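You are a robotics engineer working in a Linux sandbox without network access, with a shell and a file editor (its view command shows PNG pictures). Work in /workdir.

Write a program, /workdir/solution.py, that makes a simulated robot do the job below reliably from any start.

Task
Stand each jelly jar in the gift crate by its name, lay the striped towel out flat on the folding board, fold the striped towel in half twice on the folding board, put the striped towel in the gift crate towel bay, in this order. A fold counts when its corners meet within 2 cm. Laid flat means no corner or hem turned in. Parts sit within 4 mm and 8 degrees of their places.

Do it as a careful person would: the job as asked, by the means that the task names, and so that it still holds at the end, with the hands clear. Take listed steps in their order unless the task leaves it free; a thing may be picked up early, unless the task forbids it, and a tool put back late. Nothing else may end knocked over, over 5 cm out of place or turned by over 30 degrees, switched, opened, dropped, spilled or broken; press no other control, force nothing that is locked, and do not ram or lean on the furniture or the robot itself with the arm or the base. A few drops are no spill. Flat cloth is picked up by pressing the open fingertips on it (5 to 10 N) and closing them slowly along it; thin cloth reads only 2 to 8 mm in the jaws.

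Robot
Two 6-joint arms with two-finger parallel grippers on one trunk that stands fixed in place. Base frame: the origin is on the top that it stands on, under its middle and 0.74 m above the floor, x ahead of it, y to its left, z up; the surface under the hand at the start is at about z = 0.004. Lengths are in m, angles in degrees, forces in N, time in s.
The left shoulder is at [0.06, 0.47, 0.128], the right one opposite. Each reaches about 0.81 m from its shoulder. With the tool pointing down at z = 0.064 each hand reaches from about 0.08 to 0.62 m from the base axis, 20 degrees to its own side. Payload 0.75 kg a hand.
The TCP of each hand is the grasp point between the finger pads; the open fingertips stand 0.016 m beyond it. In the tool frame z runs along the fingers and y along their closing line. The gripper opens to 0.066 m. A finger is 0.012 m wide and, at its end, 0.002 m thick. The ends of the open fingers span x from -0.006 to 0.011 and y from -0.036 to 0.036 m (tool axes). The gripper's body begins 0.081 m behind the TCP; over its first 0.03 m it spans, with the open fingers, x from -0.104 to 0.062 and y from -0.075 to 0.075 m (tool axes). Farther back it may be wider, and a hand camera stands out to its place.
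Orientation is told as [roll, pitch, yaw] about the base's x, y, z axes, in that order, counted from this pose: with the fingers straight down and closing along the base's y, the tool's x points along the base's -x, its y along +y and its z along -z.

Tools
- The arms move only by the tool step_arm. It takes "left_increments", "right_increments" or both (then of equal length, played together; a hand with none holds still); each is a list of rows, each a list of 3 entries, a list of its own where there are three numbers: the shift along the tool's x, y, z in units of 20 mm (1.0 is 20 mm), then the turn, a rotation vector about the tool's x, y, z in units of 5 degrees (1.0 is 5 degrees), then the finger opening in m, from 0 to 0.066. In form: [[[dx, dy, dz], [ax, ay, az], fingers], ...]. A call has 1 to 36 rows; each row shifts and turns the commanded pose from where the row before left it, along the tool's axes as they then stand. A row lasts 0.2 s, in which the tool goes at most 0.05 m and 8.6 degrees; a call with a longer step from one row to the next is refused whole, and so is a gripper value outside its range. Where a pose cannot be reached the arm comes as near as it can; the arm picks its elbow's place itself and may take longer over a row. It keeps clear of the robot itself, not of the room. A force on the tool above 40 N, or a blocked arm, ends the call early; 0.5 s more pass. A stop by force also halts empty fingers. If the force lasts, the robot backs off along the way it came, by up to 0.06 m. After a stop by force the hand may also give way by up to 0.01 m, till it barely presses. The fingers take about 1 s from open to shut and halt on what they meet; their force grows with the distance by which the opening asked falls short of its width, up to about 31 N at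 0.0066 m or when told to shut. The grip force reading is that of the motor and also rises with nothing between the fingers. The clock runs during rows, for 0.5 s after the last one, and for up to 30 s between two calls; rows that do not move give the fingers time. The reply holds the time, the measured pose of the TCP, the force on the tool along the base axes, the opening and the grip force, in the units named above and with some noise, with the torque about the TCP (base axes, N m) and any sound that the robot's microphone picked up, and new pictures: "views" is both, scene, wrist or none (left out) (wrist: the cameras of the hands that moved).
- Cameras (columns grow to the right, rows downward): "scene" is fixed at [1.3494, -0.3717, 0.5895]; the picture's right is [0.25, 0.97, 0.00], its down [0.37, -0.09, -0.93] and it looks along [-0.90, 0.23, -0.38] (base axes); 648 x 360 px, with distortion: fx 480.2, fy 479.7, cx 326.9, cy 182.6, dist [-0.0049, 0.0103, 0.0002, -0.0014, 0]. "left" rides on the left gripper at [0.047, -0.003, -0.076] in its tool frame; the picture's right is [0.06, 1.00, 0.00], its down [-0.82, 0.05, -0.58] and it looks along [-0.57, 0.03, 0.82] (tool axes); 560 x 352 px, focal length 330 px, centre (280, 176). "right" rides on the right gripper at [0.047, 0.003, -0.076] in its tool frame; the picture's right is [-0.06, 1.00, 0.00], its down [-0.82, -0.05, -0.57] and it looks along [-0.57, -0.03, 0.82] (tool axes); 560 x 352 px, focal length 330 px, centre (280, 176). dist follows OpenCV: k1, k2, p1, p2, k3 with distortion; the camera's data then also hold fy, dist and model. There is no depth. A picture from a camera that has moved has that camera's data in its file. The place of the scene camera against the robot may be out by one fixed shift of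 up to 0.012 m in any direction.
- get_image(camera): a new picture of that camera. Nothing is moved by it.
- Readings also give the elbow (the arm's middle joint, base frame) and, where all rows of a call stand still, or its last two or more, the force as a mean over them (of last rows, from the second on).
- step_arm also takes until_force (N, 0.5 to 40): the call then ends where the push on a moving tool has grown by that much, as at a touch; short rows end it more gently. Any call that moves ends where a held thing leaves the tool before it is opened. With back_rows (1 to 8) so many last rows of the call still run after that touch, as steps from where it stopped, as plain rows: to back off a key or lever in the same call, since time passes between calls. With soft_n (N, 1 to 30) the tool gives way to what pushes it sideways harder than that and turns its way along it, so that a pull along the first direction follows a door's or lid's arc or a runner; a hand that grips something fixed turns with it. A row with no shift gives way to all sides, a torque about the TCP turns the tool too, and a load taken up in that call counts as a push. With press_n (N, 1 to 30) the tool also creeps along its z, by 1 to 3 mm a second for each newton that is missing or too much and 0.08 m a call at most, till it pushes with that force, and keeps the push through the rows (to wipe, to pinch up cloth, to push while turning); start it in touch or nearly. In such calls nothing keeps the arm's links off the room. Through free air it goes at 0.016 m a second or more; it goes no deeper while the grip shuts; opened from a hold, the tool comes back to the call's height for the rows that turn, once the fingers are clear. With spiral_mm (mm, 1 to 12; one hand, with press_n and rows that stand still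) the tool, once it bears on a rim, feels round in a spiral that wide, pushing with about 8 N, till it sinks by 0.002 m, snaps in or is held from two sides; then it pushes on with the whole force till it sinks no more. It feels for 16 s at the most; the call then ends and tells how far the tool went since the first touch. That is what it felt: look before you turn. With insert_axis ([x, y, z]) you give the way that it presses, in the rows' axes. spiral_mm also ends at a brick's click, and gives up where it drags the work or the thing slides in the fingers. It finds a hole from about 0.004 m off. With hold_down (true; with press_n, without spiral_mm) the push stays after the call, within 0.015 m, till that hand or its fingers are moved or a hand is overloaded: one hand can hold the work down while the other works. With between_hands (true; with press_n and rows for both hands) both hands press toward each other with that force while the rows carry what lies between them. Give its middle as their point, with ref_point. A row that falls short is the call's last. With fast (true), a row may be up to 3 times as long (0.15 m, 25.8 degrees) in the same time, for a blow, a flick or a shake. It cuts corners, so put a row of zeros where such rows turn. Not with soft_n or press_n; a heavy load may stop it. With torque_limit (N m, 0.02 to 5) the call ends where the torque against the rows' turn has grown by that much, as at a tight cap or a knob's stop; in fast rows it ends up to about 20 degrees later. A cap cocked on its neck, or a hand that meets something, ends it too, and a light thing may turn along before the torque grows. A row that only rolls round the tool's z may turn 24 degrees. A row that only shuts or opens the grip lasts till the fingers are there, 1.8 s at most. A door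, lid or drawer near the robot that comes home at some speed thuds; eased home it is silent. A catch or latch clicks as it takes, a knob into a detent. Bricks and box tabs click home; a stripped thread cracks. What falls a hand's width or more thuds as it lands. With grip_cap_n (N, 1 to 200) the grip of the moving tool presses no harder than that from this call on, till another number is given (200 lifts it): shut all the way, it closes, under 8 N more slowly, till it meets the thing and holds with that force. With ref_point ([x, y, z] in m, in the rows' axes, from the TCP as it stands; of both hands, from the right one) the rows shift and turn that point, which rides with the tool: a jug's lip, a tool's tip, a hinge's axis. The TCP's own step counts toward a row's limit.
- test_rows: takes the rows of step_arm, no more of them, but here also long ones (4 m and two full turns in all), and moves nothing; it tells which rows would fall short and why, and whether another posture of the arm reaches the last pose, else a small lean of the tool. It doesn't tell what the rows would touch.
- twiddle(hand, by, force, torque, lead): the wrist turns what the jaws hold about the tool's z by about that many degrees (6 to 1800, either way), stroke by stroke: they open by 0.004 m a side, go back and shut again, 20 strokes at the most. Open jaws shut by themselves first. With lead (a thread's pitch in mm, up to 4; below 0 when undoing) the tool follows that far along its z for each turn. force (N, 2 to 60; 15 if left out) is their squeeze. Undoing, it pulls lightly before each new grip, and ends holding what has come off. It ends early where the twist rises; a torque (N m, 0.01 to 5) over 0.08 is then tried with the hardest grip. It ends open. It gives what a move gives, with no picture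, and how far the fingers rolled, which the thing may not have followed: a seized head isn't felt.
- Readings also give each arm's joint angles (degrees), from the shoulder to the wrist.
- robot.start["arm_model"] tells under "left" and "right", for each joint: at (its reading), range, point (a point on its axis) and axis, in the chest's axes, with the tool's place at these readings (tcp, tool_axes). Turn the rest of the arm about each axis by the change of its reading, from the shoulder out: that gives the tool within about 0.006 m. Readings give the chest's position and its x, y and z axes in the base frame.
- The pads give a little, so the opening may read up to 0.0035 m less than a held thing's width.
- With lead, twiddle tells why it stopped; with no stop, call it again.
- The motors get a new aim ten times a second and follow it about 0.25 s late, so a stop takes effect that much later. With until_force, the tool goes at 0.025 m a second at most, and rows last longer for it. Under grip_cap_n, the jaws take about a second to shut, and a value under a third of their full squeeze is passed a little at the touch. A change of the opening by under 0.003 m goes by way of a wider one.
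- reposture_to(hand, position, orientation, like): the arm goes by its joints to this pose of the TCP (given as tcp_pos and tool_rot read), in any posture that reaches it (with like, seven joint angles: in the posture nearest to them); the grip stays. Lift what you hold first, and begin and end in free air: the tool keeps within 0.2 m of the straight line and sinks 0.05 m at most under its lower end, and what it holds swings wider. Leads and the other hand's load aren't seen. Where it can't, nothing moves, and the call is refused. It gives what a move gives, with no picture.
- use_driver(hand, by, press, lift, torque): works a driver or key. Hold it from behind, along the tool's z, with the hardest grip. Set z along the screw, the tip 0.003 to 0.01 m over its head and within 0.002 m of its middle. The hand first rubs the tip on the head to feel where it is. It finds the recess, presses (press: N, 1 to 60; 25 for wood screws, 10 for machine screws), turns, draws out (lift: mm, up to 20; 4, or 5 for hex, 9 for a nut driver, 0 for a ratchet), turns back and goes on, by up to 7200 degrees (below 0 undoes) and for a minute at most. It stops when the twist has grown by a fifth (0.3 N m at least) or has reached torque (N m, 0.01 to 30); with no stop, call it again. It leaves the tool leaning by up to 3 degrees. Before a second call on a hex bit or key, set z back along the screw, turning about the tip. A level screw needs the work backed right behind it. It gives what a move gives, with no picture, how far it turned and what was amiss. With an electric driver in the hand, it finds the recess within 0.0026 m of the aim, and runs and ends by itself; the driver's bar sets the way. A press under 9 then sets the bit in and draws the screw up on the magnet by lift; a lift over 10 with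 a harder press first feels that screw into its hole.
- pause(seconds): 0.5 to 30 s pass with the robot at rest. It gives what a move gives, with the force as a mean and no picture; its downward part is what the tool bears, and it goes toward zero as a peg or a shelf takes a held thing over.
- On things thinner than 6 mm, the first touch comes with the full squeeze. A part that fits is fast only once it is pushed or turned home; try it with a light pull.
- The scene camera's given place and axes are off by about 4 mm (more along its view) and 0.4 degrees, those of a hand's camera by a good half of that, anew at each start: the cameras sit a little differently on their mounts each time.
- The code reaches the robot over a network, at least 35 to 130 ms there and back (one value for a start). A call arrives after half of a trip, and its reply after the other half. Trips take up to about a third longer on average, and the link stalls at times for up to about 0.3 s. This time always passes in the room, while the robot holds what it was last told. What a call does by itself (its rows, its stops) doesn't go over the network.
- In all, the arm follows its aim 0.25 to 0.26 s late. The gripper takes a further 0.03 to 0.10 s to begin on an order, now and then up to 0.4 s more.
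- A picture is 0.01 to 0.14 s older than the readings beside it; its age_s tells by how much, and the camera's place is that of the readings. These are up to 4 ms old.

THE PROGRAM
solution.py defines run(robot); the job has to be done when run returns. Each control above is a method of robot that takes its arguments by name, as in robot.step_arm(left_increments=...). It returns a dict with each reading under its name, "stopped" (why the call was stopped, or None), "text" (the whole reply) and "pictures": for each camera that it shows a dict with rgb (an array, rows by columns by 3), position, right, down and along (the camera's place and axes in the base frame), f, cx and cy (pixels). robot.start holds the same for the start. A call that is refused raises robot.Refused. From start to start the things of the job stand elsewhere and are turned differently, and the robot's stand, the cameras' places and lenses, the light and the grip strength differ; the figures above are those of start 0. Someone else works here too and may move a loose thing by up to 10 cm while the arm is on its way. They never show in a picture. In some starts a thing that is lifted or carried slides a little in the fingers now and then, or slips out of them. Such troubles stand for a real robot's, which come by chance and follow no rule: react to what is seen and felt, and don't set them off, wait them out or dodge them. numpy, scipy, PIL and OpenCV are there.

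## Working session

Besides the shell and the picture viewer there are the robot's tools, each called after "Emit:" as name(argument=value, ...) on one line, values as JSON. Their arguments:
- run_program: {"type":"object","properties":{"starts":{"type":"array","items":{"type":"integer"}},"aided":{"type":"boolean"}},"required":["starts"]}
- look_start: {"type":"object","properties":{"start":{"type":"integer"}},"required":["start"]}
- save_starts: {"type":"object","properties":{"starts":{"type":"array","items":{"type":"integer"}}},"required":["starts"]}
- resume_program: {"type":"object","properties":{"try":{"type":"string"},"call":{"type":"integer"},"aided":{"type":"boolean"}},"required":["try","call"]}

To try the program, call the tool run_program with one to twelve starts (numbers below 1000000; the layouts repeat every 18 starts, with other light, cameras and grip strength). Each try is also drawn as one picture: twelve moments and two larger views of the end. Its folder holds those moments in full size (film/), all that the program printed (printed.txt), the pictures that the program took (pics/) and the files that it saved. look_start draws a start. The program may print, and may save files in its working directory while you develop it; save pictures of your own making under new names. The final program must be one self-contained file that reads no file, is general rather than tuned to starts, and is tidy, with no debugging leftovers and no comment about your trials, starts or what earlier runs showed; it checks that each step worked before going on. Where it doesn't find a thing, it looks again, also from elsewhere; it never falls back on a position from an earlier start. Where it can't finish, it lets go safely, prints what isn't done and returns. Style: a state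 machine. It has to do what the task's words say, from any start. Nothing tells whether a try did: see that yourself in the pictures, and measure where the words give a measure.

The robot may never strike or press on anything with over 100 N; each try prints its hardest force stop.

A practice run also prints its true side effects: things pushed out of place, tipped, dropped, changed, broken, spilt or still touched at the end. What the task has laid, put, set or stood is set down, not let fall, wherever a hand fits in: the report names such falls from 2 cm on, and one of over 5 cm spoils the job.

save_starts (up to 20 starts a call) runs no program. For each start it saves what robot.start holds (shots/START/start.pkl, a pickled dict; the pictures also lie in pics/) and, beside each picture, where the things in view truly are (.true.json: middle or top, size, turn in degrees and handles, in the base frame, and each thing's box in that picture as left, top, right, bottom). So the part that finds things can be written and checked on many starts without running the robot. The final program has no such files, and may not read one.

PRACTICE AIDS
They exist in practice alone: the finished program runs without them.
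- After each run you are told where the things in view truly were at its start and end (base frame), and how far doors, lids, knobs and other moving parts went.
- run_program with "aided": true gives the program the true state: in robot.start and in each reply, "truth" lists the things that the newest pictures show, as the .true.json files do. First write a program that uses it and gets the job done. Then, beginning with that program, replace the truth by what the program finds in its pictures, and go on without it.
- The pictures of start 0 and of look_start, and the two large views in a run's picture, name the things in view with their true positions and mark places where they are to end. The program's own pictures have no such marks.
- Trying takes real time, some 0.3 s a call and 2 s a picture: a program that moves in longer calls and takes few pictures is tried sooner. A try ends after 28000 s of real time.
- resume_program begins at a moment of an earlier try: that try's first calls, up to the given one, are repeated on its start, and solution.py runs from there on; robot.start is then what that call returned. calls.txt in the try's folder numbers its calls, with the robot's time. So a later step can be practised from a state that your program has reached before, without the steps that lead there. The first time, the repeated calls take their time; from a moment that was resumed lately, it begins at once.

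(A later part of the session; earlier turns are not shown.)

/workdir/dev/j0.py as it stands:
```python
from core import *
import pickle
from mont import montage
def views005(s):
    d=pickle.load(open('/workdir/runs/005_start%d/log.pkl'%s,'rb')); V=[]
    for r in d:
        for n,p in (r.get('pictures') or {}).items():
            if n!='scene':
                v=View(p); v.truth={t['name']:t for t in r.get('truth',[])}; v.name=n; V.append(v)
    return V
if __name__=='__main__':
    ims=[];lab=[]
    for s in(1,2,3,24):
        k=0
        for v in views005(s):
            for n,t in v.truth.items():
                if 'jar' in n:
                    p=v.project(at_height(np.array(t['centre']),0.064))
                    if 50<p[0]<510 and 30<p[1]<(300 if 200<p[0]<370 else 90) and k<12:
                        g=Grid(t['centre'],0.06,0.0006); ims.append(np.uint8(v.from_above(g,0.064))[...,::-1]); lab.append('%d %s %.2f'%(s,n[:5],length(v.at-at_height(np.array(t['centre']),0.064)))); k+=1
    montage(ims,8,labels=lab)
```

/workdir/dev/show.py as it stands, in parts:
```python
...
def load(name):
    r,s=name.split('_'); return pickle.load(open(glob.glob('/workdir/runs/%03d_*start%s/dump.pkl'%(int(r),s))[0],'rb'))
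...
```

```bash
cd /workdir/dev; cat parts/60_spread.py; cat x.py
```

```text
# ---------------------------------------------------------------- spreading the towel

def edge_grip(way):
    """How to grip a corner so as to gather the start of its edge that leads about this way."""
    def grip(tip):
        edges = [toward(heading(tip.long_edge) + angle) for angle in (0, 90, 180, 270)]
        along = max(edges, key=lambda edge: edge @ way)
        return corner_grip(tip, along if tip.flaw < 35 and along @ way > 0.85 else way)
    return grip


class Rectangle:
    """The rectangle, square to the stripes, round a towel that lies open or folded."""

    def __init__(self, outline):
        yaw = wrap(outline.stripes(outline.points.mean(axis=0), 0.3)[0] - 90, 180)
        low, high = np.percentile(Frame(np.zeros(2), yaw).local(outline.points), [0.2, 99.8], axis=0)
        self.frame, self.size = Frame(Frame(np.zeros(2), yaw).place((low + high) / 2), yaw), high - low
        self.corners = self.frame.corners(self.size / 2)        # from near right round to near left
        tips = outline.tips()
        self.tips = [min(tips, key=lambda tip: length(tip.at - corner)) for corner in self.corners]
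        self.gaps = np.array([length(tip.at - corner) for tip, corner in zip(self.tips, self.corners)])
        self.across, self.along = toward(yaw), toward(yaw + 90)


class Spreader:
    """Gets the towel from a heap to flat, one handling at a time.

    However the towel hangs, its lowest point is a corner, and hung from that one it is the opposite corner.
    Held by those two and laid down it makes a triangle, which shows a third one. Held by a long edge it
    hangs, and lies, flat.
    """

    DIAGONAL = length(TOWEL)
    TIP_GRIP = 0.045        # of each edge, gathered by a pinch across a corner

    def __init__(self, cloth):
        self.cloth, self.rig, self.board = cloth, cloth.rig, cloth.board
        self.tried = []         # places of the tips that gave no hold
        self.trailed = None     # where the last drag is likely to have left a corner

    def hang(self, tip):
        """Lift the towel by this tip with the right hand. Returns how far it hangs down, or None."""
        cloth, right = self.cloth, self.rig.right
        if not cloth.take({right: (tip, tip_grip)}):
            self.tried.append(tip.at)
            return None
        self.tried, inward = [], heading(tip.inward)
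        easy = min((90, -90), key=lambda way: abs(wrap(way - inward)))
        if not cloth.carry({right: [(*right.goal.at[:2], 0.12, inward), (0.3, -0.4, 0.33, inward), (0.29, -0.42, 0.455, easy)]}):
            cloth.put_down([right])
            return None
        self.rig.go(right, Goal(), rest=3)
        return Hanging(self.rig.look(), [right.pose.at]).length

    def trail(self, x, y, sense, hang, low):
        """Brush the hanging tip over the table toward +y (1) or -y (-1), so that it comes to lie out behind."""
        path = [(0.0, hang + 0.02), (0.12, hang - 0.035), (0.25, max(hang - 0.15, 0.05))]
        path.append((0.25 + 0.65 * (path[-1][1] - low), low))
        self.trailed = np.array([x, y + sense * 0.07])
        way = [(x, y + sense * run, z, -90 * sense) for run, z in path]
        return self.cloth.carry({self.rig.right: [(x, y, max(hang + 0.03, 0.4), -90 * sense)] + way})

    def hand_over(self, hang):
        """With the right hand on one corner, take the opposite one with the left. Tells whether both hold."""
        cloth, (left, right) = self.cloth, self.rig.arms
        if self.trail(0.23, min(self.board.centre[1] + 0.19, 0.03), -1, hang, 0.13):
            for _ in range(2):
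                tips = cloth.overview(self.trailed, left, 0.28, (-90,), -10).tips()
                tips = [tip for tip in tips if length(tip.at - self.trailed) < 0.12 and tip.inward[1] < -0.3]
                if tips and cloth.take({left: (max(tips, key=lambda tip: tip.at[1]), tip_grip)}):
                    return cloth.holds(right)
        return False

    def lay(self, holds, sense, depth, end):
        """Lay what hangs `depth` below both hands toward +x (1) or -x (-1), till the hands are at x = `end`.

        `holds` gives each hand's y and the heading of its ridge.
        """
        start = 0.145 if sense > 0 else min(end + depth + 0.08, 0.48)
        here = np.mean([arm.goal.at[0] for arm in holds])
        rise = [(here, max(0.12, self.rig.left.goal.at[2])), ((here + start) / 2, depth + 0.05), (start, depth + 0.04)]
        descent = [(start + 0.04 * (end - start), depth + 0.02), (start + 0.3 * (end - start), depth - 0.025),
                   (end - sense * 0.025, 0.035), (end, 0.013)]
        for path in (rise, descent):
            held = self.cloth.carry({arm: [(x, y, z, ridge) for x, z in path] for arm, (y, ridge) in holds.items()})
            if not held:
                return False
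            self.rig.settle(list(holds), 0.003, 1)
            self.rig.look()
        return True

    def open_diagonal(self):
        """Lay the towel as a triangle, trade the right corner for the long edge's other end, and lay it flat."""
        cloth, (left, right) = self.cloth, self.rig.arms
        end = self.board.centre[1] + 0.165
        holds = {left: (end, -90), right: (end - self.DIAGONAL + 0.08, 90)}
        if not cloth.carry({arm: [(0.28, y, z, ridge) for z in (0.14, 0.28)] for arm, (y, ridge) in holds.items()}):
            return False
        # The flap whose long edge leads from the left hand has to come to lie on top.
        stripes = Hanging(self.rig.look(), [left.pose.at, right.pose.at]).stripes
        sense = -1 if stripes > 0 else 1
        x = 0.19 if sense < 0 else 0.41
        if not self.lay(holds, sense, 0.21, x):
            return False
        cloth.release([right])
        expected = np.array([x - sense * 0.19, end - 0.25])
        for _ in range(2):
            tips = cloth.overview(np.array([0.3, end - 0.24]), distance=0.4).tips()
            tips = [tip for tip in tips if length(tip.at - expected) < 0.1]
            apex = min(tips, key=lambda tip: tip.flaw + 500 * length(tip.at - expected), default=None)
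            dbg('APEX', stripes, expected, apex)
            if apex:
                long_edge = heading(left.goal.at[:2] - apex.at)
                way = toward(long_edge - 90 * sense) if ACROSS else toward(long_edge)
                if cloth.take({right: (apex, edge_grip(way))}):
                    return self.lay_flat(-sense, self.TIP_GRIP, -90 + 35 * sense)
        return False

    def lay_flat(self, sense, left_gathered=None, left_ridge=None):
        """Lay the towel by the long edge that the hands hold."""
        cloth, (left, right) = self.cloth, self.rig.arms
        along, across = (0.016, cloth.GATHERED) if ACROSS else (cloth.GATHERED, 0.013)
        middle = np.maximum(self.board.centre + [0.005, 0.008], [0.275, -1])
        holds = {arm: (middle[1] + arm.side * (TOWEL[1] / 2 - along - 0.002), -90 * arm.side if ACROSS else 90 + 90 * sense)
                 for arm in (left, right)}
        if left_gathered:
            holds[left] = (middle[1] + TOWEL[1] / 2 - left_gathered, left_ridge)
            across = min(across, 0.045)
        if not self.lay(holds, sense, TOWEL[0] - across, middle[0] + sense * (TOWEL[0] / 2 - across)):
            return False
        cloth.release([left, right], PRESS)
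        return True

    def doubt(self, tip):
        return tip.flaw + 60 * sum(length(tip.at - at) < 0.03 for at in self.tried)

    def open_edge(self, tips):
        """The best pair of corners that show a whole long edge across the board, with the sense to lay it in."""
        left, right = self.rig.arms
        choices = []
        for a in tips:
            for b in tips:
                along = unit(a.at - b.at)
                across = toward(heading(along) - 90) * np.sign(a.inward @ toward(heading(along) - 90))
                fits = (0.28 < length(a.at - b.at) < 0.38 and along[1] > 0.6 and b.inward @ across > 0.2
                        and a.long_edge @ along < -0.8 and b.long_edge @ along > 0.8)
                wanted = {left: (a, edge_grip(across if ACROSS else -along)), right: (b, edge_grip(across if ACROSS else along))}
                if fits and all(self.cloth.pinch_pose(arm, grip(tip)) for arm, (tip, grip) in wanted.items()):
                    choices.append((self.doubt(a) + self.doubt(b), wanted, -int(np.sign(across[0]))))
        return min((choice for choice in choices if choice[0] < 110), key=lambda choice: choice[0], default=[None] * 3)[1:]

    def handle(self, outline):
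        """Do the most useful thing to the towel as it lies. Tells whether it was flat already."""
        cloth, (left, right) = self.cloth, self.rig.arms
        tips = outline.tips()
        dbg('HANDLE', round(outline.area / TOWEL.prod(), 2), [(t.at, round(t.flaw)) for t in tips])
        if outline.area > 0.85 * TOWEL.prod():
            box = Rectangle(outline)
            dbg('OPEN', box.frame, box.size, np.round(box.gaps, 3), [round(t.flaw) for t in box.tips])
            if box.gaps.max() < 0.016 and (abs(box.size - TOWEL) < 0.025).all():
                return True
        trailed, self.trailed = self.trailed, None
        wanted, sense = self.open_edge(tips if outline.area > 0.58 * TOWEL.prod() else [])
        if wanted:
            if not cloth.take(wanted):
                self.tried += [tip.at for tip, _ in wanted.values()]
            elif not self.lay_flat(sense):
                cloth.put_down([left, right])
            return False
        tips = [tip for tip in tips if cloth.pinch_pose(right, tip_grip(tip))]
        middle = outline.points.mean(axis=0)
        hang = self.hang(min(tips, key=lambda tip: self.doubt(tip) + (
            -500 * length(tip.at - middle) if trailed is None else 1000 * length(tip.at - trailed))))
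        dbg('HANG', hang)
        if hang and hang > self.DIAGONAL - 0.07:
            if not (self.hand_over(hang) and self.open_diagonal()):
                cloth.put_down([left, right])
            self.trailed = None
        elif hang:
            self.trail(0.3, min(self.board.centre[1] - 0.24, -0.38), 1, hang, 0.015)
            cloth.release([right])
        return False
exec(open('/workdir/dev/common.py').read())
PRESS=None; ACROSS=True
def pairs(rig):
    C=true_corners(rig); t=rig.robot.truth['striped towel']
    return 'pairs 0-1 %.3f 2-3 %.3f | 0-3 %.3f 1-2 %.3f'%tuple(length(C[a]-C[b]) for a,b in((0,1),(2,3),(0,3),(1,2)))+' open %.2f top %.3f '%(t['lies_open'],t['top_z'])+str(C.tolist())
def see(cloth,name,at=(0,0.01),distance=0.47):
    o=cloth.overview(cloth.board.place(at),distance=distance); print(name,pairs(cloth.rig)); dbg(name,pairs(cloth.rig)); return o
def fold1(cloth,box,short,zend,peak=0.075):
    rig=cloth.rig; L,R=rig.arms
    tips=cloth.take({L:(box.tips[3],edge_grip(box.across)),R:(box.tips[0],edge_grip(box.across))})
    if not tips: return False
    rig.look(R)
    ways={}
    for a,k in((L,2),(R,1)):
        s=a.goal.at[:2]; e=box.tips[k].at-short*box.across-a.side*0.014*box.along
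        ways[a]=[(*(s+u*(e-s)),z,box.frame.yaw-90*a.side) for u,z in((0.1,0.05),(0.3,peak*0.9),(0.5,peak),(0.7,peak*0.9),(0.9,zend+0.025),(1,zend))]
    cloth.carry({a:w[:3] for a,w in ways.items()},0.12); rig.look(R)
    cloth.carry({a:w[3:] for a,w in ways.items()},0.12); rig.settle([L,R],0.003,1); rig.look(); rig.look(R)
    rig.move({a:[Goal(opening=0.05)] for a in(L,R)},least_rows=5,rest=2); rig.look(R); rig.look(L)
    rig.move({a:[a.upright(a.goal.at+0.06*UP,yaw_and_lean(a.goal.axes)[0])] for a in(L,R)},0.12); rig.look(R); rig.look(L); cloth.shifts={}
    rig.park(L)
    return True
def fold2(cloth,box,short,zend,peak=0.12):
    rig=cloth.rig; L,R=rig.arms; way=box.along
    s=box.frame.centre-way*(box.size[1]/2-0.036); e=box.frame.centre+way*(box.size[1]/2-short)
    if not cloth.pinch({R:Grip(s,toward(box.frame.yaw),0.024*way,0.056)}): cloth.put_down([R]); return False
    rig.look(R); h=box.frame.yaw; s=R.goal.at[:2]
    P=[cloth.held(R,[*(s+u*(e-s)),z],h) for u,z in((0.1,0.06),(0.3,peak*0.9),(0.5,peak),(0.7,peak*0.9),(0.9,zend+0.035),(1,zend))]
    rig.go(R,*P[:3],speed=0.12); rig.look(); rig.look(R)
    rig.go(R,*P[3:],speed=0.12); rig.look(); rig.look(R)
    rig.go(R,Goal(opening=0.05),least_rows=5,rest=2); rig.look(R)
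    rig.go(R,R.upright(R.goal.at+0.06*UP,yaw_and_lean(R.goal.axes)[0]),speed=0.12); rig.look(R); return True
def stow(cloth,o,bay):
    rig=cloth.rig; L,R=rig.arms; lo,hi=np.percentile(o.points,[1,99],axis=0); rig.park(R)
    if not cloth.pinch({L:Grip(np.array([lo[0]+0.02,(lo[1]+hi[1])/2+0.01]),toward(-90),np.zeros(2),0.066)}): cloth.put_down([L]); return False
    x,y=L.goal.at[:2]; cloth.carry({L:[(x+0.02,y,0.08,-90),(x+0.03,y,0.17,-90)]},0.1); rig.look(); rig.look(L)
    cloth.carry({L:[(*bay,0.17,-45),(bay[0],bay[1]+0.07,0.15,0),(bay[0],bay[1]+0.065,0.11,0),(bay[0],bay[1]+0.02,0.06,0),(bay[0],bay[1]-0.025,0.02,0)]},0.1); rig.look()
    cloth.release([L]); cloth.overview(bay,L,0.35,(0,)); print('stow',pairs(rig)); return True
def drag(cloth,spots,shift,force=4,opening=0.05,yaw=None):
    rig=cloth.rig; arms=list(spots); poses={}
    for a,p in spots.items():
        y=heading(shift) if yaw is None else yaw
        y=min((y,y+180),key=lambda y:abs(a.roll(p,y)))
        P=[a.level(at_height(p+s,BOARD_TOP),y,40) for s in(0*shift,shift)]
        poses[a]=Pose(at_height(p,BOARD_TOP),min(P,key=lambda q:-q.axes[2,2]).axes); dbg('DRAG',a.name,yaw_and_lean(poses[a].axes))
    rig.move({a:[Goal(*a.upright(p.at+0.06*UP,yaw_and_lean(p.axes)[0]),opening),Goal(p.at+0.02*UP,p.axes)] for a,p in poses.items()})
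    rig.settle(arms,0.003,1)
    rig.move({a:[Goal(p.at+0.006*UP)] for a,p in poses.items()},speed=0.05)
    rig.move({a:[Goal()] for a in arms},least_rows=5,press_n=force)
    rig.move({a:[Goal(a.goal.at+at_height(shift,0))] for a in arms},speed=0.04,press_n=force); rig.look(rig.right)
    rig.move({a:[a.upright(a.goal.at+0.06*UP,yaw_and_lean(a.goal.axes)[0])] for a in arms},0.12)
def mid1(cloth,box,span=0.13):
    rig=cloth.rig; L,R=rig.arms
    if not cloth.pinch({a:Grip(box.frame.place([0,a.side*span]),-a.side*box.along,np.zeros(2),0.06) for a in(L,R)}): print('miss',L.width,R.width); return False
    print('widths',L.width,R.width); rig.look(R); c=cloth.board.centre
    W=lambda path:{a:[(c[0]+x,c[1]+a.side*span,z,-90*a.side) for x,z in path] for a in(L,R)}
    cloth.carry({a:[(*a.goal.at[:2],0.13,box.frame.yaw-90*a.side)] for a in(L,R)},0.1); rig.look(); rig.look(R); print('up',pairs(rig))
    cloth.carry(W([(0.08,0.13),(0.06,0.105),(0.02,0.075),(-0.04,0.03),(-0.06,0.014)]),0.1); rig.settle([L,R],0.003,1); rig.look(R)
    cloth.release([L,R]); rig.look(R); rig.park(L); return True
def mid2(cloth,box,off=0.0):
    rig=cloth.rig; L,R=rig.arms; c=cloth.board.centre
    if not cloth.pinch({R:Grip(box.frame.place([off,0]),box.across,np.zeros(2),0.062)}): print('miss',R.width); return False
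    print('width',R.width); rig.look(R); x=c[0]
    cloth.carry({R:[(*R.goal.at[:2],0.185,box.frame.yaw)]},0.1); rig.look(); rig.look(R); print('up',pairs(rig))
    e=min(c[1]+0.16,0.04)
    cloth.carry({R:[(x,e+y,z,0) for y,z in((-0.21,0.185),(-0.18,0.155),(-0.125,0.115),(-0.025,0.04),(0,0.018))]},0.1); rig.look(R)
    cloth.release([R]); rig.look(R); return True
def stow2(cloth,box,bay):
    rig=cloth.rig; L,R=rig.arms; rig.park(R)
    if not cloth.pinch({L:Grip(box.frame.place([0,box.size[1]/2-0.016]),-box.along,np.zeros(2),0.064)}): print('miss',L.width); return False
    print('width',L.width); rig.look(L); x,y=L.goal.at[:2]
    cloth.carry({L:[(x,y-0.04,0.12,-90),(x,y-0.06,0.235,-90)]},0.1); rig.look(); rig.look(L); print('up',pairs(rig))
    cloth.carry({L:[(bay[0],bay[1]-0.05,0.235,-45)]+[(bay[0]+x,bay[1],z,0) for x,z in((0.095,0.23),(0.095,0.19),(0.08,0.165),(0.03,0.12),(-0.06,0.045),(-0.08,0.022))]},0.1); rig.look(); rig.look(L)
    cloth.release([L]); cloth.overview(bay,L,0.35,(0,)); print('stow',pairs(rig)); return True
def st(a): p=a.pose; return 'tilt %.2f z %.1f Fz %.1f Tx %.2f xy %s w %.1f'%(np.degrees(np.arcsin(p.axes[2,1])),p.at[2]*1e3,a.force[2],a.twist,p.at[:2].round(4),a.width*1e3)
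def spread4(rig):
    C=true_corners(rig); return 'spread %.3f'%max(length(a-b) for a in C for b in C)
def lay_fold(cloth,ends,way,hang,lean=40,yaws=None):
    """ends: arm -> xy where the fingertips end; way: unit direction of the lay"""
    rig=cloth.rig; arms=list(ends); h=heading(way)
    def P(a,run,z,l):
        at=at_height(ends[a]+run*way,z); yaw=yaws[a]
        for extra in range(0,40,2):
            lv=-l*way+extra*toward(a.bearing(at)); p=Pose(at,tool_axes(yaw,length(lv),heading(lv)))
            if a.reaches(p): return p
        raise Trouble('reach')
    path=[(-hang-0.06,hang+0.035,0),(-hang-0.04,hang+0.008,0.1*lean),(-0.75*hang-0.02,0.75*hang,0.4*lean),(-0.05,0.035,lean),(-0.025,0.012,lean),(0,0.011,lean)]
    rig.move({a:[P(a,*path[0])] for a in arms},0.1); rig.look(); print('up',pairs(rig))
    rig.move({a:[P(a,*p) for p in path[1:]] for a in arms},0.1); rig.look(rig.right); print('down',pairs(rig))
    def up(a): y=a.goal.axes[:,1]; return y*np.sign(y[2])
    rig.move({a:[Goal(a.goal.at+0.011*up(a),None,0.024)] for a in arms},least_rows=3,rest=2); rig.look(rig.right)
    rig.move({a:[Goal(a.goal.at+at_height(0.035*way,0.006)),Goal(a.goal.at+at_height(0.04*way,0.07))] for a in arms},0.08); rig.look(rig.right); cloth.shifts={}
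def mid1(cloth,box,span=0.13):
    rig=cloth.rig; L,R=rig.arms
    if not cloth.pinch({a:Grip(box.frame.place([0,a.side*span]),-a.side*box.along,np.zeros(2),0.06) for a in(L,R)}): print('miss',L.width,R.width); return False
    print('widths',L.width,R.width); c=cloth.board.centre
    cloth.carry({a:[(*a.goal.at[:2],0.14,box.frame.yaw-90*a.side)] for a in(L,R)},0.1)
    lay_fold(cloth,{a:c+[-0.04,0.005+a.side*span] for a in(L,R)},toward(180),0.1,40,{L:-90,R:90}); rig.park(L); return True
def mid2(cloth,box,off=0.0):
    rig=cloth.rig; L,R=rig.arms; c=cloth.board.centre
    if not cloth.pinch({R:Grip(box.frame.place([off,0]),box.across,np.zeros(2),0.062)}): print('miss',R.width); return False
    print('width',R.width)
    cloth.carry({R:[(*R.goal.at[:2],0.2,box.frame.yaw)]},0.1)
    lay_fold(cloth,{R:np.array([c[0]-0.06,min(c[1]+0.12,-0.03)])},toward(180),0.155,40,{R:90}); return True
def stow3(cloth,o,bay):
    rig=cloth.rig; L,R=rig.arms; rig.park(R); lo,hi=np.percentile(o.points,[1,99],axis=0); print(lo,hi)
    if not cloth.pinch({L:Grip(np.array([lo[0]+0.004+0.028,(lo[1]+hi[1])/2]),toward(-90),np.zeros(2),0.058)}): print('miss',L.width); return False
    print('width',L.width); rig.look(L); x,y=L.goal.at[:2]
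    cloth.carry({L:[(x+0.04,y,0.1,-90),(x+0.06,y,0.21,-90)]},0.1); rig.look(); rig.look(L); print('up',pairs(rig))
    cloth.carry({L:[(bay[0]+x,bay[1],z,-90) for x,z in((0.09,0.21),(0.09,0.165),(0.075,0.135),(0.03,0.1),(-0.05,0.04),(-0.075,0.016))]},0.1); rig.look(); rig.look(L); print('down',pairs(rig))
    rig.go(L,Goal(opening=0.04),least_rows=4,rest=2); rig.look(L); rig.go(L,Goal(L.goal.at+0.07*UP),speed=0.1); rig.look(L)
    cloth.overview(bay,L,0.35,(-90,)); print('stow',pairs(rig),spread4(rig))
    drag(cloth,{L:bay+[0.01,0]},0.04*toward(0))
    cloth.overview(bay,L,0.35,(-90,)); print('dragged',pairs(rig),spread4(rig)); return True
```

```bash
cd /workdir/dev; cat build.py debug.py common.py e6.py e7.py; cat show.py ov.py
```

```text
"""build.py [exp]: concatenates parts into solution.py; with an experiment file it adds the debug wrapper."""
import glob,sys,os
D=os.path.dirname(os.path.abspath(__file__))
def core(): return "\n\n".join(open(f).read() for f in sorted(glob.glob(D+'/parts/*.py')))
if __name__=='__main__':
    s=core(); open(D+'/core.py','w').write(s)
    if len(sys.argv)>1 and sys.argv[1]!='final':
        s+="\n\n"+open(D+'/debug.py').read()+"\n\n"+open(D+'/'+sys.argv[1]).read()
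    if len(sys.argv)>1:
        compile(s,'solution.py','exec'); open(D+'/../solution.py','w').write(s); print(len(s.splitlines()),'lines')
import pickle as _pickle, time as _time, traceback as _tb, sys as _sys
np.set_printoptions(precision=4,suppress=True,linewidth=200)
_F=open('dbg.txt','w')
def dbg(*a):
    _F.write(' '.join(str(x) for x in a)+'\n'); _F.flush()
class Spy:
    def __init__(s,robot):
        s._r=robot; s.start=robot.start; s.Refused=robot.Refused; s.n=0; s.t=0; s.truth={}; s.log=[]; s.views=[]; s._take(robot.start)
    def _take(s,r):
        for t in r.get('truth',[]) or []: s.truth[t['name']]=t
        s.t=r.get('time',s.t)
    def __getattr__(s,name):
        f=getattr(s._r,name)
        def g(**kw):
            r=f(**kw); s.n+=1; s._take(r); s.last=r
            fr=_sys._getframe(1); names=[]
            while fr and len(names)<3:
                if fr.f_code.co_name not in('move','go','look','<dictcomp>','<genexpr>','_look'): names.append(fr.f_code.co_name)
                fr=fr.f_back
            s.where='<'.join(names)
            if name=='get_image':
                t=s.truth.get('striped towel',{}) if r.get('truth') else {}
                dbg('#%d t%.0f PIC%d'%(s.n,s.t,len(s.views)),kw['camera'],s.where,t.get('own_corners',''),t.get('lies_open',''),t.get('top_z',''))
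            else:
                hs=[h for h in('left','right') if h+'_increments' in kw or kw.get('hand')==h]
                dbg('#%d t%.0f'%(s.n,s.t),s.where,{k:v for k,v in kw.items() if 'incr' not in k and k!='views'} or '',*['%s%d %s %s F%s w%s'%(h[0].upper(),len(kw.get(h+'_increments',[])),r[h+'_tcp_pos'],r[h+'_tool_rot'],r[h+'_ft_force'],r[h+'_grip_width']) for h in hs],r['stopped'] or '',*[l for l in r['text'].split('\n') if not l.startswith(('time','left_','right_','chest','left joints','right joints')) and l!=r['stopped']])
            s.log.append({k:v for k,v in r.items() if k not in('pictures','text')})
            return r
        return g
_look0=Rig.look
def _look(self,arm=None,*a,**k):
    v=_look0(self,arm,*a,**k); r=self.robot
    r.views.append(dict(n=r.n,t=r.t,where=r.where,cam=arm.name if arm else 'scene',png=cv2.imencode('.png',v.rgb)[1],view={k:(tuple(x) if k=='told' else x) for k,x in v.__dict__.items() if k not in('rgb','arm') and not k.startswith('_')},
        truth={t['name']:t for t in r.last.get('truth',[]) or []},poses={x.name:(*x.pose,x.width) for x in self.arms},errors={x.name:x.errors for x in self.arms}))
    return v
Rig.look=_look
def harness(fn):
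    def run(robot):
        s=Spy(robot); t0=_time.time()
        try: fn(s)
        except Exception as e:
            dbg(_tb.format_exc()); print('EXC',repr(e))
        finally:
            dbg('real time',round(_time.time()-t0))
            _pickle.dump(dict(views=s.views,log=s.log,start={k:v for k,v in robot.start.items() if k!='pictures'}),open('dump.pkl','wb'))
    return run
def draw(o,name,pts=(),tips=True):
    im=np.uint8(o.rgb[...,::-1]).copy()
    cs,_=cv2.findContours(np.uint8(o.mask),cv2.RETR_EXTERNAL,cv2.CHAIN_APPROX_NONE); cv2.drawContours(im,cs,-1,(0,255,0),1)
    px=lambda p:tuple(int(round(x)) for x in o.grid.index(p)[::-1])
    for t in (o.tips() if tips else []):
        cv2.line(im,px(t.at),px(t.at+0.025*t.inward),(0,0,255),2); cv2.line(im,px(t.at),px(t.at+0.03*t.long_edge),(0,255,255),2); cv2.putText(im,'%d'%t.flaw,px(t.at-0.02*t.inward),0,0.6,(255,0,255),2)
    for p in pts: cv2.circle(im,px(np.asarray(p)),5,(0,255,255),2)
    cv2.imwrite('o_%s.png'%name,im)
import os
START=int(os.getcwd().split('start')[-1].split('_')[0]) if 'start' in os.getcwd() else -1
def survey(rig):
    scene=rig.look(); board=find_board(scene); views=[scene]
    L,R=rig.left,rig.right
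    rig.park(L,R)
    for arm,plan in((L,[(-105,0,.35,.1),(-75,15,.35,0),(-60,0,.42,.1)]),(R,[(-15,-25,.35,0),(90,15,.35,-.05),(150,-35,.35,-.05)])):
        for yaw,lean,dist,dy in plan:
            rig.travel(arm,arm.viewpoint(at_height(board.place([0,dy]),BOARD_TOP),yaw,lean,dist)); views.append(rig.look(arm))
        if arm is L: rig.park(arm)
        arm.fingers=finger_mask(views[-3:])
    board,n=calibrate(rig,views,board)
    dbg('board',board,n)
    return board
def true_corners(rig):
    return np.array(rig.robot.truth['striped towel']['own_corners'])
def restore(rig,name):
    import glob,re
    r,s=name.split('_'); d=glob.glob('/workdir/runs/%03d_*start%s'%(int(r),s))[0]
    if os.path.exists(d+'/state.pkl'): st=_pickle.load(open(d+'/state.pkl','rb'))
    else:
        D=_pickle.load(open(d+'/dump.pkl','rb')); V=D['views']
        class W: pass
        def w(v): x=W(); x.rgb=cv2.imdecode(v['png'],1); return x
        m=re.search(r'board Frame\(centre=array\(\[(.*),(.*)\]\), yaw=np.float64\((.*?)\)',open(d+'/dbg.txt').read())
        st=dict(errors=V[-1]['errors'],fingers={n:finger_mask([w(v) for v in V if v['cam']==n][:3]) for n in('left','right')},board=([float(m[1]),float(m[2])],float(m[3])))
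    for a in rig.arms:
        a.errors=st['errors'][a.name]; a.fingers=st['fingers'][a.name]; a.goal=a.pose; a.opening=SHUT if a.width<0.02 else a.width
    _pickle.dump(st,open('state.pkl','wb'))
    return Frame(np.array(st['board'][0]),st['board'][1])
exec(open('/workdir/dev/common.py').read())
PRESS=3 if START%2 else None
ACROSS=START%3!=0
def TRUE(rig,f):
    t=rig.robot.truth.get(f+' jelly jar'); return t and (t['centre'],t['tilt'],t['foot_top_z'])
def pairs(rig):
    C=true_corners(rig); return 'pairs 0-1 %.3f 2-3 %.3f | 0-3 %.3f 1-2 %.3f'%tuple(length(C[a]-C[b]) for a,b in((0,1),(2,3),(0,3),(1,2)))
def fold1(cloth,box,short,zend,peak=0.095):
    rig=cloth.rig; L,R=rig.arms
    tips=cloth.take({L:(box.tips[3],edge_grip(-box.along)),R:(box.tips[0],edge_grip(box.along))})
    if not tips: return False
    ways={}
    for a,k in((L,2),(R,1)):
        s=a.goal.at[:2]; e=box.tips[k].at-short*box.across-a.side*cloth.GATHERED*box.along
        ways[a]=[(*(s+u*(e-s)),z,box.frame.yaw) for u,z in((0.1,0.05),(0.3,peak*0.9),(0.5,peak),(0.7,peak*0.8),(0.9,zend+0.015),(1,zend))]
    cloth.carry({a:w[:3] for a,w in ways.items()},0.12); rig.look(); rig.look(R)
    cloth.carry({a:w[3:] for a,w in ways.items()},0.12); rig.settle([L,R],0.003,1); rig.look(); rig.look(R)
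    cloth.release([L,R]); rig.look(R); rig.park(L)
    return True
def fold2(cloth,box,short,zend,peak=0.13):
    rig=cloth.rig; L,R=rig.arms; way=box.along
    s=box.frame.centre-way*(box.size[1]/2-0.014); e=box.frame.centre+way*(box.size[1]/2-short)
    if not cloth.pinch({R:Grip(s,way,np.zeros(2),0.062)}): cloth.put_down([R]); return False
    rig.look(R); h=heading(way)
    P=[cloth.held(R,[*(s+u*(e-s)),z],h) for u,z in((0.1,0.05),(0.3,peak*0.9),(0.5,peak),(0.7,peak*0.8),(0.9,zend+0.02),(1,zend))]
    rig.go(R,*P[:3],speed=0.12); rig.look()
    rig.go(R,*P[3:],speed=0.12); rig.look(); rig.look(R)
    cloth.release([R]); return True
def stow(cloth,o,bay):
    rig=cloth.rig; L,R=rig.arms; lo,hi=np.percentile(o.points,[1,99],axis=0); rig.park(R)
    if not cloth.pinch({L:Grip(np.array([lo[0]+0.02,(lo[1]+hi[1])/2+0.01]),toward(-90),np.zeros(2),0.066)}): cloth.put_down([L]); return False
    x,y=L.goal.at[:2]; cloth.carry({L:[(x+0.02,y,0.08,-90),(x+0.03,y,0.17,-90)]},0.1); rig.look(); rig.look(L)
    cloth.carry({L:[(*bay,0.17,-45),(bay[0],bay[1]+0.07,0.15,0),(bay[0],bay[1]+0.065,0.11,0),(bay[0],bay[1]+0.02,0.06,0),(bay[0],bay[1]-0.025,0.02,0)]},0.1); rig.look()
    cloth.release([L]); cloth.overview(bay,L,0.35,(0,)); return True
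def towel(robot,rig,board):
    L,R=rig.arms; cloth=Cloth(rig,board); sp=Spreader(cloth)
    for it in range(8):
        if robot.t>330: return
        if it: rig.look()
        at=np.array(robot.truth['striped towel']['centre'][:2])
        o=cloth.overview(at,distance=0.35,yaws=(0,45,-45,90)) if board.local(at)[1]<-0.17 else cloth.overview(board.place([0,0])*0.5+at*0.5)
        if sp.handle(o): print('FLAT after',it); break
        if L.goal.at[1]<0.35: rig.park(L)
    else: return
    box=Rectangle(o); dbg('FLAT',pairs(rig),true_corners(rig),box.corners)
    if not fold1(cloth,box,0.03,(0.015,0.03)[START//2%2]): return
    o=cloth.overview(board.place([0.03,0])); print('fold1',pairs(rig)); box=Rectangle(o); dbg('FOLD1',pairs(rig),box.size)
    if not fold2(cloth,box,0.03,0.025): return
    o=cloth.overview(board.place([0.03,0.03])); print('fold2',pairs(rig)); dbg('FOLD2',pairs(rig))
    stow(cloth,o,np.array(robot.truth['gift crate towel bay']['top'][:2])); dbg('STOW',pairs(rig))
def jars(robot,rig,board):
    L,R=rig.arms; J=Jars(rig,board); T=robot.truth
    for arm,t,yaws in((R,(0.08,-0.1),(90,)),(L,(0.33,0.3),(0,)),(L,(0.12,0.25),(-90,-45)),(L,(0.1,0.05),(-90,))):
        rig.travel(arm,arm.vantage(at_height(t,0.05),0.42,yaws),OPEN); rig.look(arm)
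        if arm is R: rig.park(R)
    J.crate=Frame(np.array(T['gift crate']['centre'][:2]),T['gift crate']['yaw']-90); J.holes=dict(zip(HUES,range(4)))
    rig.travel(L,L.vantage(at_height(J.crate.place([0,0.1]),0.04),0.3,(0,))); rig.look(L)
    for f in HUES:
        for attempt in range(3):
            rig.look()
            for g in HUES:
                c=T[g+' jelly jar']['centre']
                if c[2]<0.035: J.places[g]=at_height(c,0.064)
            if c[2] and T[f+' jelly jar']['centre'][2]>0.035: J.places[f]=at_height(T[f+' jelly jar']['centre'],0.068)
            G=J.grasps(f)
            if not G: dbg('NOGRASP',f); break
            arm,pose=G[0]; y,l=yaw_and_lean(pose.axes); dbg('GRASP',f,arm.name,y,l,J.clearance(arm,pose,f))
            rig.go(arm,Goal(at_height(arm.goal.at,max(arm.goal.at[2],0.14))))
            if not J.pick(f,arm,pose): continue
            if arm is R or length(l)>1:
                J.set_aside(f,arm)
                if arm is R: rig.park(R)
                continue
            ok=J.insert(f); dbg('INSERT',f,ok)
            if not ok and J.holds(L): J.carry(L,at_height(J.foot_at(L),J.CARRY_HEIGHT)); J.set_aside(f,L); continue
            J.let_go(L); v=rig.look(L); dbg('DONE',f,J.see_lid(v,f,at_height(J.crate.place(HOLES[J.holes[f]]),0.07),0.02),TRUE(rig,f)); break
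    rig.park(L); rig.look()
@harness
def run(robot):
    rig=Rig(robot); board=survey(rig)
    for f in(towel,jars):
        try: f(robot,rig,board)
        except Exception as e: dbg(_tb.format_exc()); print('EXC',f.__name__,repr(e))
        rig.move({a:[Goal(opening=OPEN)] for a in rig.arms},rest=2); rig.park(*rig.arms)
exec(open('/workdir/dev/x.py').read())
def trial(cloth,at,force,rows=8,opening=0.062):
    rig=cloth.rig; R=rig.right; at=at_height(at,0.004); ax=tool_axes(0)
    rig.go(R,Goal(at+0.06*UP,ax,opening),Goal(at+0.02*UP)); rig.settle([R],0.002,1); rig.go(R,Goal(at+0.006*UP),speed=0.05)
    cloth.press([R],force); rig.look(R); C0=true_corners(rig); s=st(R)
    rig.go(R,Goal(opening=SHUT),least_rows=rows,rest=2,press_n=force); w1=R.width; z=R.goal.at.copy()
    rig.go(R,Goal(z+0.025*UP),speed=0.08); rig.look(R); C1=true_corners(rig); w2=R.width
    rig.go(R,Goal(z+0.002*UP),speed=0.05); rig.go(R,Goal(),least_rows=4,press_n=force)
    rig.go(R,Goal(opening=opening),least_rows=8,rest=1,press_n=force); rig.go(R,Goal(R.goal.at+0.07*UP),speed=0.12); rig.look(R); C2=true_corners(rig)
    print(at[:2],force,rows,s,'| w %.1f %.1f'%(w1*1e3,w2*1e3),'dy',((C1-C0)[:,1]*1e3).round(),'back',((C2-C0)[:,1]*1e3).round())
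@harness
def run(robot):
    rig=Rig(robot); board=restore(rig,'12_16'); cloth=Cloth(rig,board); L,R=rig.arms
    for dx,y,f,rows in((0,0,13,8),(-0.032,-0.09,7,8),(0,0.09,4,8),(-0.047,0,7,8),(0,-0.09,20,8),(0,0.09,7,20)):
        trial(cloth,np.array([0.319+dx,-0.15+y]),f,rows)
    see(cloth,'end')
"""show.py run_start [pics a-b or list] [cols] [scale] [cam]"""
import sys,glob,pickle,cv2,numpy as np
from mont import montage
def load(name):
    r,s=name.split('_'); return pickle.load(open(glob.glob('/workdir/runs/%03d_*start%s/dump.pkl'%(int(r),s))[0],'rb'))
def rgb(v): return cv2.imdecode(v['png'],1)
if __name__=='__main__':
    ims=[];lab=[]
    for name in sys.argv[1].split(','):
        V=load(name)['views']; idx=[]
        for p in (sys.argv[2] if len(sys.argv)>2 else '7:').split(','):
            if ':' in p: a,b=p.split(':'); idx+=list(range(len(V)))[slice(int(a) if a else None,int(b) if b else None)]
            elif p.lstrip('-').isdigit(): idx+=[int(p)%len(V)] if int(p)<len(V) else []
            else: idx+=[i for i,v in enumerate(V) if p in v['where']]
        for i in idx:
            if len(sys.argv)>5 and V[i]['cam'] not in sys.argv[5]: continue
            ims.append(rgb(V[i])[...,::-1]); lab.append('%s p%d t%.0f %s %s'%(name,i,V[i]['t'],V[i]['cam'][0],V[i]['where'].split('<')[0]))
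    montage(ims,int(sys.argv[3]) if len(sys.argv)>3 else 4,labels=lab,scale=float(sys.argv[4]) if len(sys.argv)>4 else 0.55)
"""ov.py run starts [where] [cols] [scale] [half]: outlines of the views whose caller matches"""
from t3 import *
import core
run=sys.argv[1]; where=sys.argv[3] if len(sys.argv)>3 else 'overview'; cols=int(sys.argv[4]) if len(sys.argv)>4 else 8; sc=float(sys.argv[5]) if len(sys.argv)>5 else 0.4
half=float(sys.argv[6]) if len(sys.argv)>6 else 0.25
ims=[];lab=[]
for s in sys.argv[2].split(','):
    k=0
    for i,w in enumerate(views_of('%s_%s'%(run,s))):
        if any(x in w.rec['where'] for x in where.split(',')) and w.arm:
            t=w.rec['truth'].get('striped towel'); C=np.array(t['own_corners']) if t else []
            c=w.on_level([[280,176 if half>0.15 else 110]],0.006)[0]
            o=Outline([w],c,(half*0.85,half)); ims.append(drawn(o,C)); lab.append('%s p%d t%d'%(s,i,w.rec['t'])); k+=1
    while len(sys.argv[2].split(','))>1 and k%cols: ims.append(ims[-1]*0); lab.append(''); k+=1
montage(ims,cols,labels=lab,scale=sc)
```

```bash
cd /workdir; ls runs | tr '\n' ' '; ls runs/012_*start4; cat dev/t3.py dev/j2.py dev/mont.py; python - <<'E'
import json
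for s in range(18):
    T=json.load(open(f'/workdir/shots/{s}/pics/000_scene.true.json'))
    T=T if isinstance(T,list) else T.get('things',T)
    print(s,[(t['name'].split()[0],[round(x,2) for x in t.get('centre',t.get('top'))[:2]]) for t in T if 'jar' in t['name'] or t['name'] in('striped towel','folding board')])
print([t['name'] for t in T])
E
```

```text
002_start1 003_start0 004_start0 005_start1 005_start2 005_start24 005_start3 007_start1 007_start14 007_start17 007_start2 007_start4 007_start8 008_start1 008_start14 008_start17 008_start2 008_start4 008_start8 009_start0 009_start1 009_start10 009_start12 009_start2 009_start3 009_start4 009_start5 009_start6 009_start7 009_start8 009_start9 010_start2 011_start0 011_start1 011_start2 011_start3 011_start4 011_start5 011_start6 011_start7 012_start0 012_start1 012_start10 012_start14 012_start16 012_start2 012_start3 012_start4 012_start5 012_start6 012_start7 012_start9 013_start16 014_start16 015_start16 016_start16 017_start16 018_start16 019_start16 calls.txt
dbg.txt
dump.pkl
film
film.png
pics
printed.txt
solution.py
import sys,glob,pickle,types
from core import *
from show import load,rgb
from mont import montage
def views_of(name):
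    D=load(name); st=D['start']; arms={n:Arm(n,st) for n in('left','right')}; V=[]
    for v in D['views']:
        w=View.__new__(View); w.__dict__.update(v['view']); w.told=Pose(*w.told); w.rgb=rgb(v); w.arm=arms.get(v['cam']); w.rec=v; V.append(w)
    for a in arms.values():
        m=[w for w in V if w.arm is a][:3]
        f=glob.glob('/workdir/runs/%03d_*start%s/state.pkl'%(int(name.split('_')[0]),name.split('_')[1]))
        if f: a.fingers=pickle.load(open(f[0],'rb'))['fingers'][a.name]
        elif len(m)==3: a.fingers=finger_mask(m)
    return V
def drawn(o,pts=()):
    im=np.uint8(o.rgb[...,::-1]).copy()
    cs,_=cv2.findContours(np.uint8(o.mask),cv2.RETR_EXTERNAL,cv2.CHAIN_APPROX_NONE); cv2.drawContours(im,cs,-1,(0,255,0),1)
    px=lambda p:tuple(int(round(x)) for x in o.grid.index(p)[::-1])
    for t in o.tips():
        cv2.line(im,px(t.at),px(t.at+0.025*t.inward),(0,0,255),2); cv2.line(im,px(t.at),px(t.at+0.03*t.long_edge),(0,255,255),2); cv2.putText(im,'%d'%t.flaw,px(t.at-0.02*t.inward),0,0.7,(255,0,255),2)
    for p in pts: cv2.circle(im,px(np.asarray(p)),5,(0,255,255),2)
    return im
if __name__=='__main__':
    ims=[]
    import time
    for n in '8_2 8_4 8_8 8_14 8_17'.split():
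        for w in views_of(n):
            if 'peek' in w.rec['where'] and len(ims)<24:
                t=w.rec['truth'].get('striped towel'); C=np.array(t['own_corners']); t0=time.time()
                o=Outline([w],w.on_level([[280,176]],0.006)[0],0.2); ims.append(drawn(o,C)); dt=time.time()-t0
    print(dt); montage(ims,6,scale=0.65)
from t3 import *
from j0 import views005
import time,collections
V=[(str(s),v,v.truth) for s in(1,2,3,24) for v in views005(s) if v.name=='left']
for s in (0,3,5,6,7,9,12): V+=[('9_%d'%s,w,w.rec['truth']) for w in views_of('9_%d'%s)[:7] if w.arm]
R=collections.defaultdict(list)
for name,v,T in V:
    for f in HUES:
        t0=time.time(); l=find_lid(v,f,np.array([0.15,0.2,0.064]),0.35); t=T.get(f+' jelly jar'); d1=time.time()-t0
        if l: R[f,bool(t and length(l.at[:2]-t['centre'][:2])<0.035)].append('%.2f/%.2f'%l.support)
    t0=time.time(); sc,c=find_crate(v,np.array([0.33,0.3]),0.15); t=T.get('gift crate'); dt=time.time()-t0
    if sc>0.2: R['crate',bool(t and length(c.centre-t['centre'][:2])<0.03 and abs(c.yaw)<12)].append('%.2f'%sc)
for k in sorted(R): print(k,' '.join(sorted(R[k])[::-1][:14]))
print(d1,dt)
import cv2,glob,sys,numpy as np,os
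def montage(ims,cols=2,out='/workdir/tmp/m.png',labels=None,scale=1.0):
    h=max(i.shape[0] for i in ims); w=max(i.shape[1] for i in ims)
    L=[]
    for k,i in enumerate(ims):
        c=np.zeros((h,w,3),np.uint8); c[:i.shape[0],:i.shape[1]]=i if i.ndim==3 else i[...,None]
        if scale!=1: c=cv2.resize(c,None,fx=scale,fy=scale,interpolation=cv2.INTER_AREA if scale<1 else cv2.INTER_CUBIC)
        if labels: cv2.putText(c,labels[k],(3,13),0,0.45,(0,0,0),3); cv2.putText(c,labels[k],(3,13),0,0.45,(255,255,255),1)
        L.append(c)
    while len(L)%cols: L.append(L[0]*0)
    cv2.imwrite(out,np.vstack([np.hstack(L[i:i+cols]) for i in range(0,len(L),cols)]))
if __name__=='__main__':
    run=glob.glob('/workdir/runs/%s*'%sys.argv[1])[0]
    pat=sys.argv[2] if len(sys.argv)>2 else ''
    a=int(sys.argv[3]) if len(sys.argv)>3 else 1; b=int(sys.argv[4]) if len(sys.argv)>4 else 99999
    cols=int(sys.argv[5]) if len(sys.argv)>5 else 3; sc=float(sys.argv[6]) if len(sys.argv)>6 else 0.7
    fs=[f for f in sorted(glob.glob(run+'/pics/*.png')) if pat in os.path.basename(f) and a<=int(os.path.basename(f).split('_')[0])<=b]
    montage([cv2.imread(f) for f in fs],cols,labels=[os.path.basename(f)[:-4] for f in fs],scale=sc); print(len(fs))
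0 [('cherry', [0.16, 0.37]), ('peach', [0.08, 0.22]), ('grape', [0.0, 0.32]), ('mint', [0.16, 0.2]), ('striped', [0.31, -0.37]), ('folding', [0.31, -0.1])]
1 [('cherry', [0.16, 0.36]), ('peach', [0.07, 0.11]), ('grape', [0.07, 0.33]), ('mint', [0.08, 0.18]), ('striped', [0.43, -0.37]), ('folding', [0.31, -0.1])]
2 [('cherry', [0.16, 0.22]), ('peach', [0.15, 0.11]), ('grape', [0.22, 0.4]), ('mint', [0.09, 0.08]), ('striped', [0.35, -0.55]), ('folding', [0.31, -0.2])]
3 [('cherry', [0.15, 0.23]), ('peach', [0.03, 0.12]), ('grape', [0.04, 0.27]), ('mint', [0.11, 0.04]), ('striped', [0.33, -0.42]), ('folding', [0.31, -0.14])]
4 [('cherry', [0.17, 0.32]), ('peach', [0.08, 0.07]), ('grape', [0.28, 0.45]), ('mint', [0.15, 0.18]), ('striped', [0.36, -0.49]), ('folding', [0.31, -0.14])]
5 [('cherry', [0.17, 0.08]), ('peach', [0.06, -0.13]), ('grape', [0.13, 0.28]), ('mint', [0.09, 0.07]), ('striped', [0.31, -0.47]), ('folding', [0.31, -0.2])]
6 [('cherry', [0.0, 0.21]), ('peach', [0.01, -0.09]), ('grape', [0.07, 0.33]), ('mint', [-0.0, 0.11]), ('striped', [0.36, -0.45]), ('folding', [0.26, -0.2])]
7 [('cherry', [0.06, 0.25]), ('peach', [0.05, 0.17]), ('grape', [0.22, 0.45]), ('mint', [0.1, 0.05]), ('striped', [0.4, -0.41]), ('folding', [0.31, -0.14])]
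8 [('cherry', [0.01, 0.23]), ('peach', [0.08, 0.09]), ('grape', [0.16, 0.26]), ('mint', [-0.0, 0.13]), ('striped', [0.36, -0.42]), ('folding', [0.31, -0.14])]
9 [('cherry', [0.05, 0.1]), ('peach', [0.1, -0.01]), ('grape', [0.02, 0.24]), ('mint', [0.14, 0.15]), ('striped', [0.38, -0.44]), ('folding', [0.31, -0.14])]
10 [('cherry', [-0.01, 0.18]), ('peach', [0.07, 0.08]), ('grape', [0.14, 0.26]), ('mint', [0.14, 0.15]), ('striped', [0.37, -0.47]), ('folding', [0.31, -0.14])]
11 [('cherry', [0.01, 0.23]), ('peach', [0.15, 0.11]), ('grape', [0.08, 0.31]), ('mint', [0.14, 0.23]), ('striped', [0.4, -0.47]), ('folding', [0.31, -0.14])]
12 [('cherry', [-0.01, 0.26]), ('peach', [0.08, 0.14]), ('grape', [0.25, 0.53]), ('mint', [0.14, 0.26]), ('striped', [0.35, -0.38]), ('folding', [0.31, -0.04])]
13 [('cherry', [0.12, 0.28]), ('peach', [0.09, 0.09]), ('grape', [0.01, 0.29]), ('mint', [0.0, 0.18]), ('striped', [0.38, -0.49]), ('folding', [0.31, -0.14])]
14 [('cherry', [0.11, 0.28]), ('peach', [0.05, 0.09]), ('grape', [0.04, 0.33]), ('mint', [0.17, 0.15]), ('striped', [0.39, -0.47]), ('folding', [0.31, -0.14])]
15 [('cherry', [0.07, 0.22]), ('peach', [0.09, -0.04]), ('grape', [0.12, 0.33]), ('mint', [0.15, 0.2]), ('striped', [0.34, -0.46]), ('folding', [0.31, -0.14])]
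16 [('cherry', [0.07, 0.19]), ('peach', [0.08, -0.06]), ('grape', [0.03, 0.34]), ('mint', [0.15, 0.23]), ('striped', [0.33, -0.43]), ('folding', [0.31, -0.14])]
17 [('cherry', [0.08, 0.22]), ('peach', [0.1, 0.08]), ('grape', [0.15, 0.25]), ('mint', [0.16, 0.16]), ('striped', [0.33, -0.46]), ('folding', [0.31, -0.2])]
['cherry jelly jar', 'peach jelly jar', 'grape jelly jar', 'mint jelly jar', 'striped towel', 'folding board', 'gift crate towel bay', 'gift crate']
```

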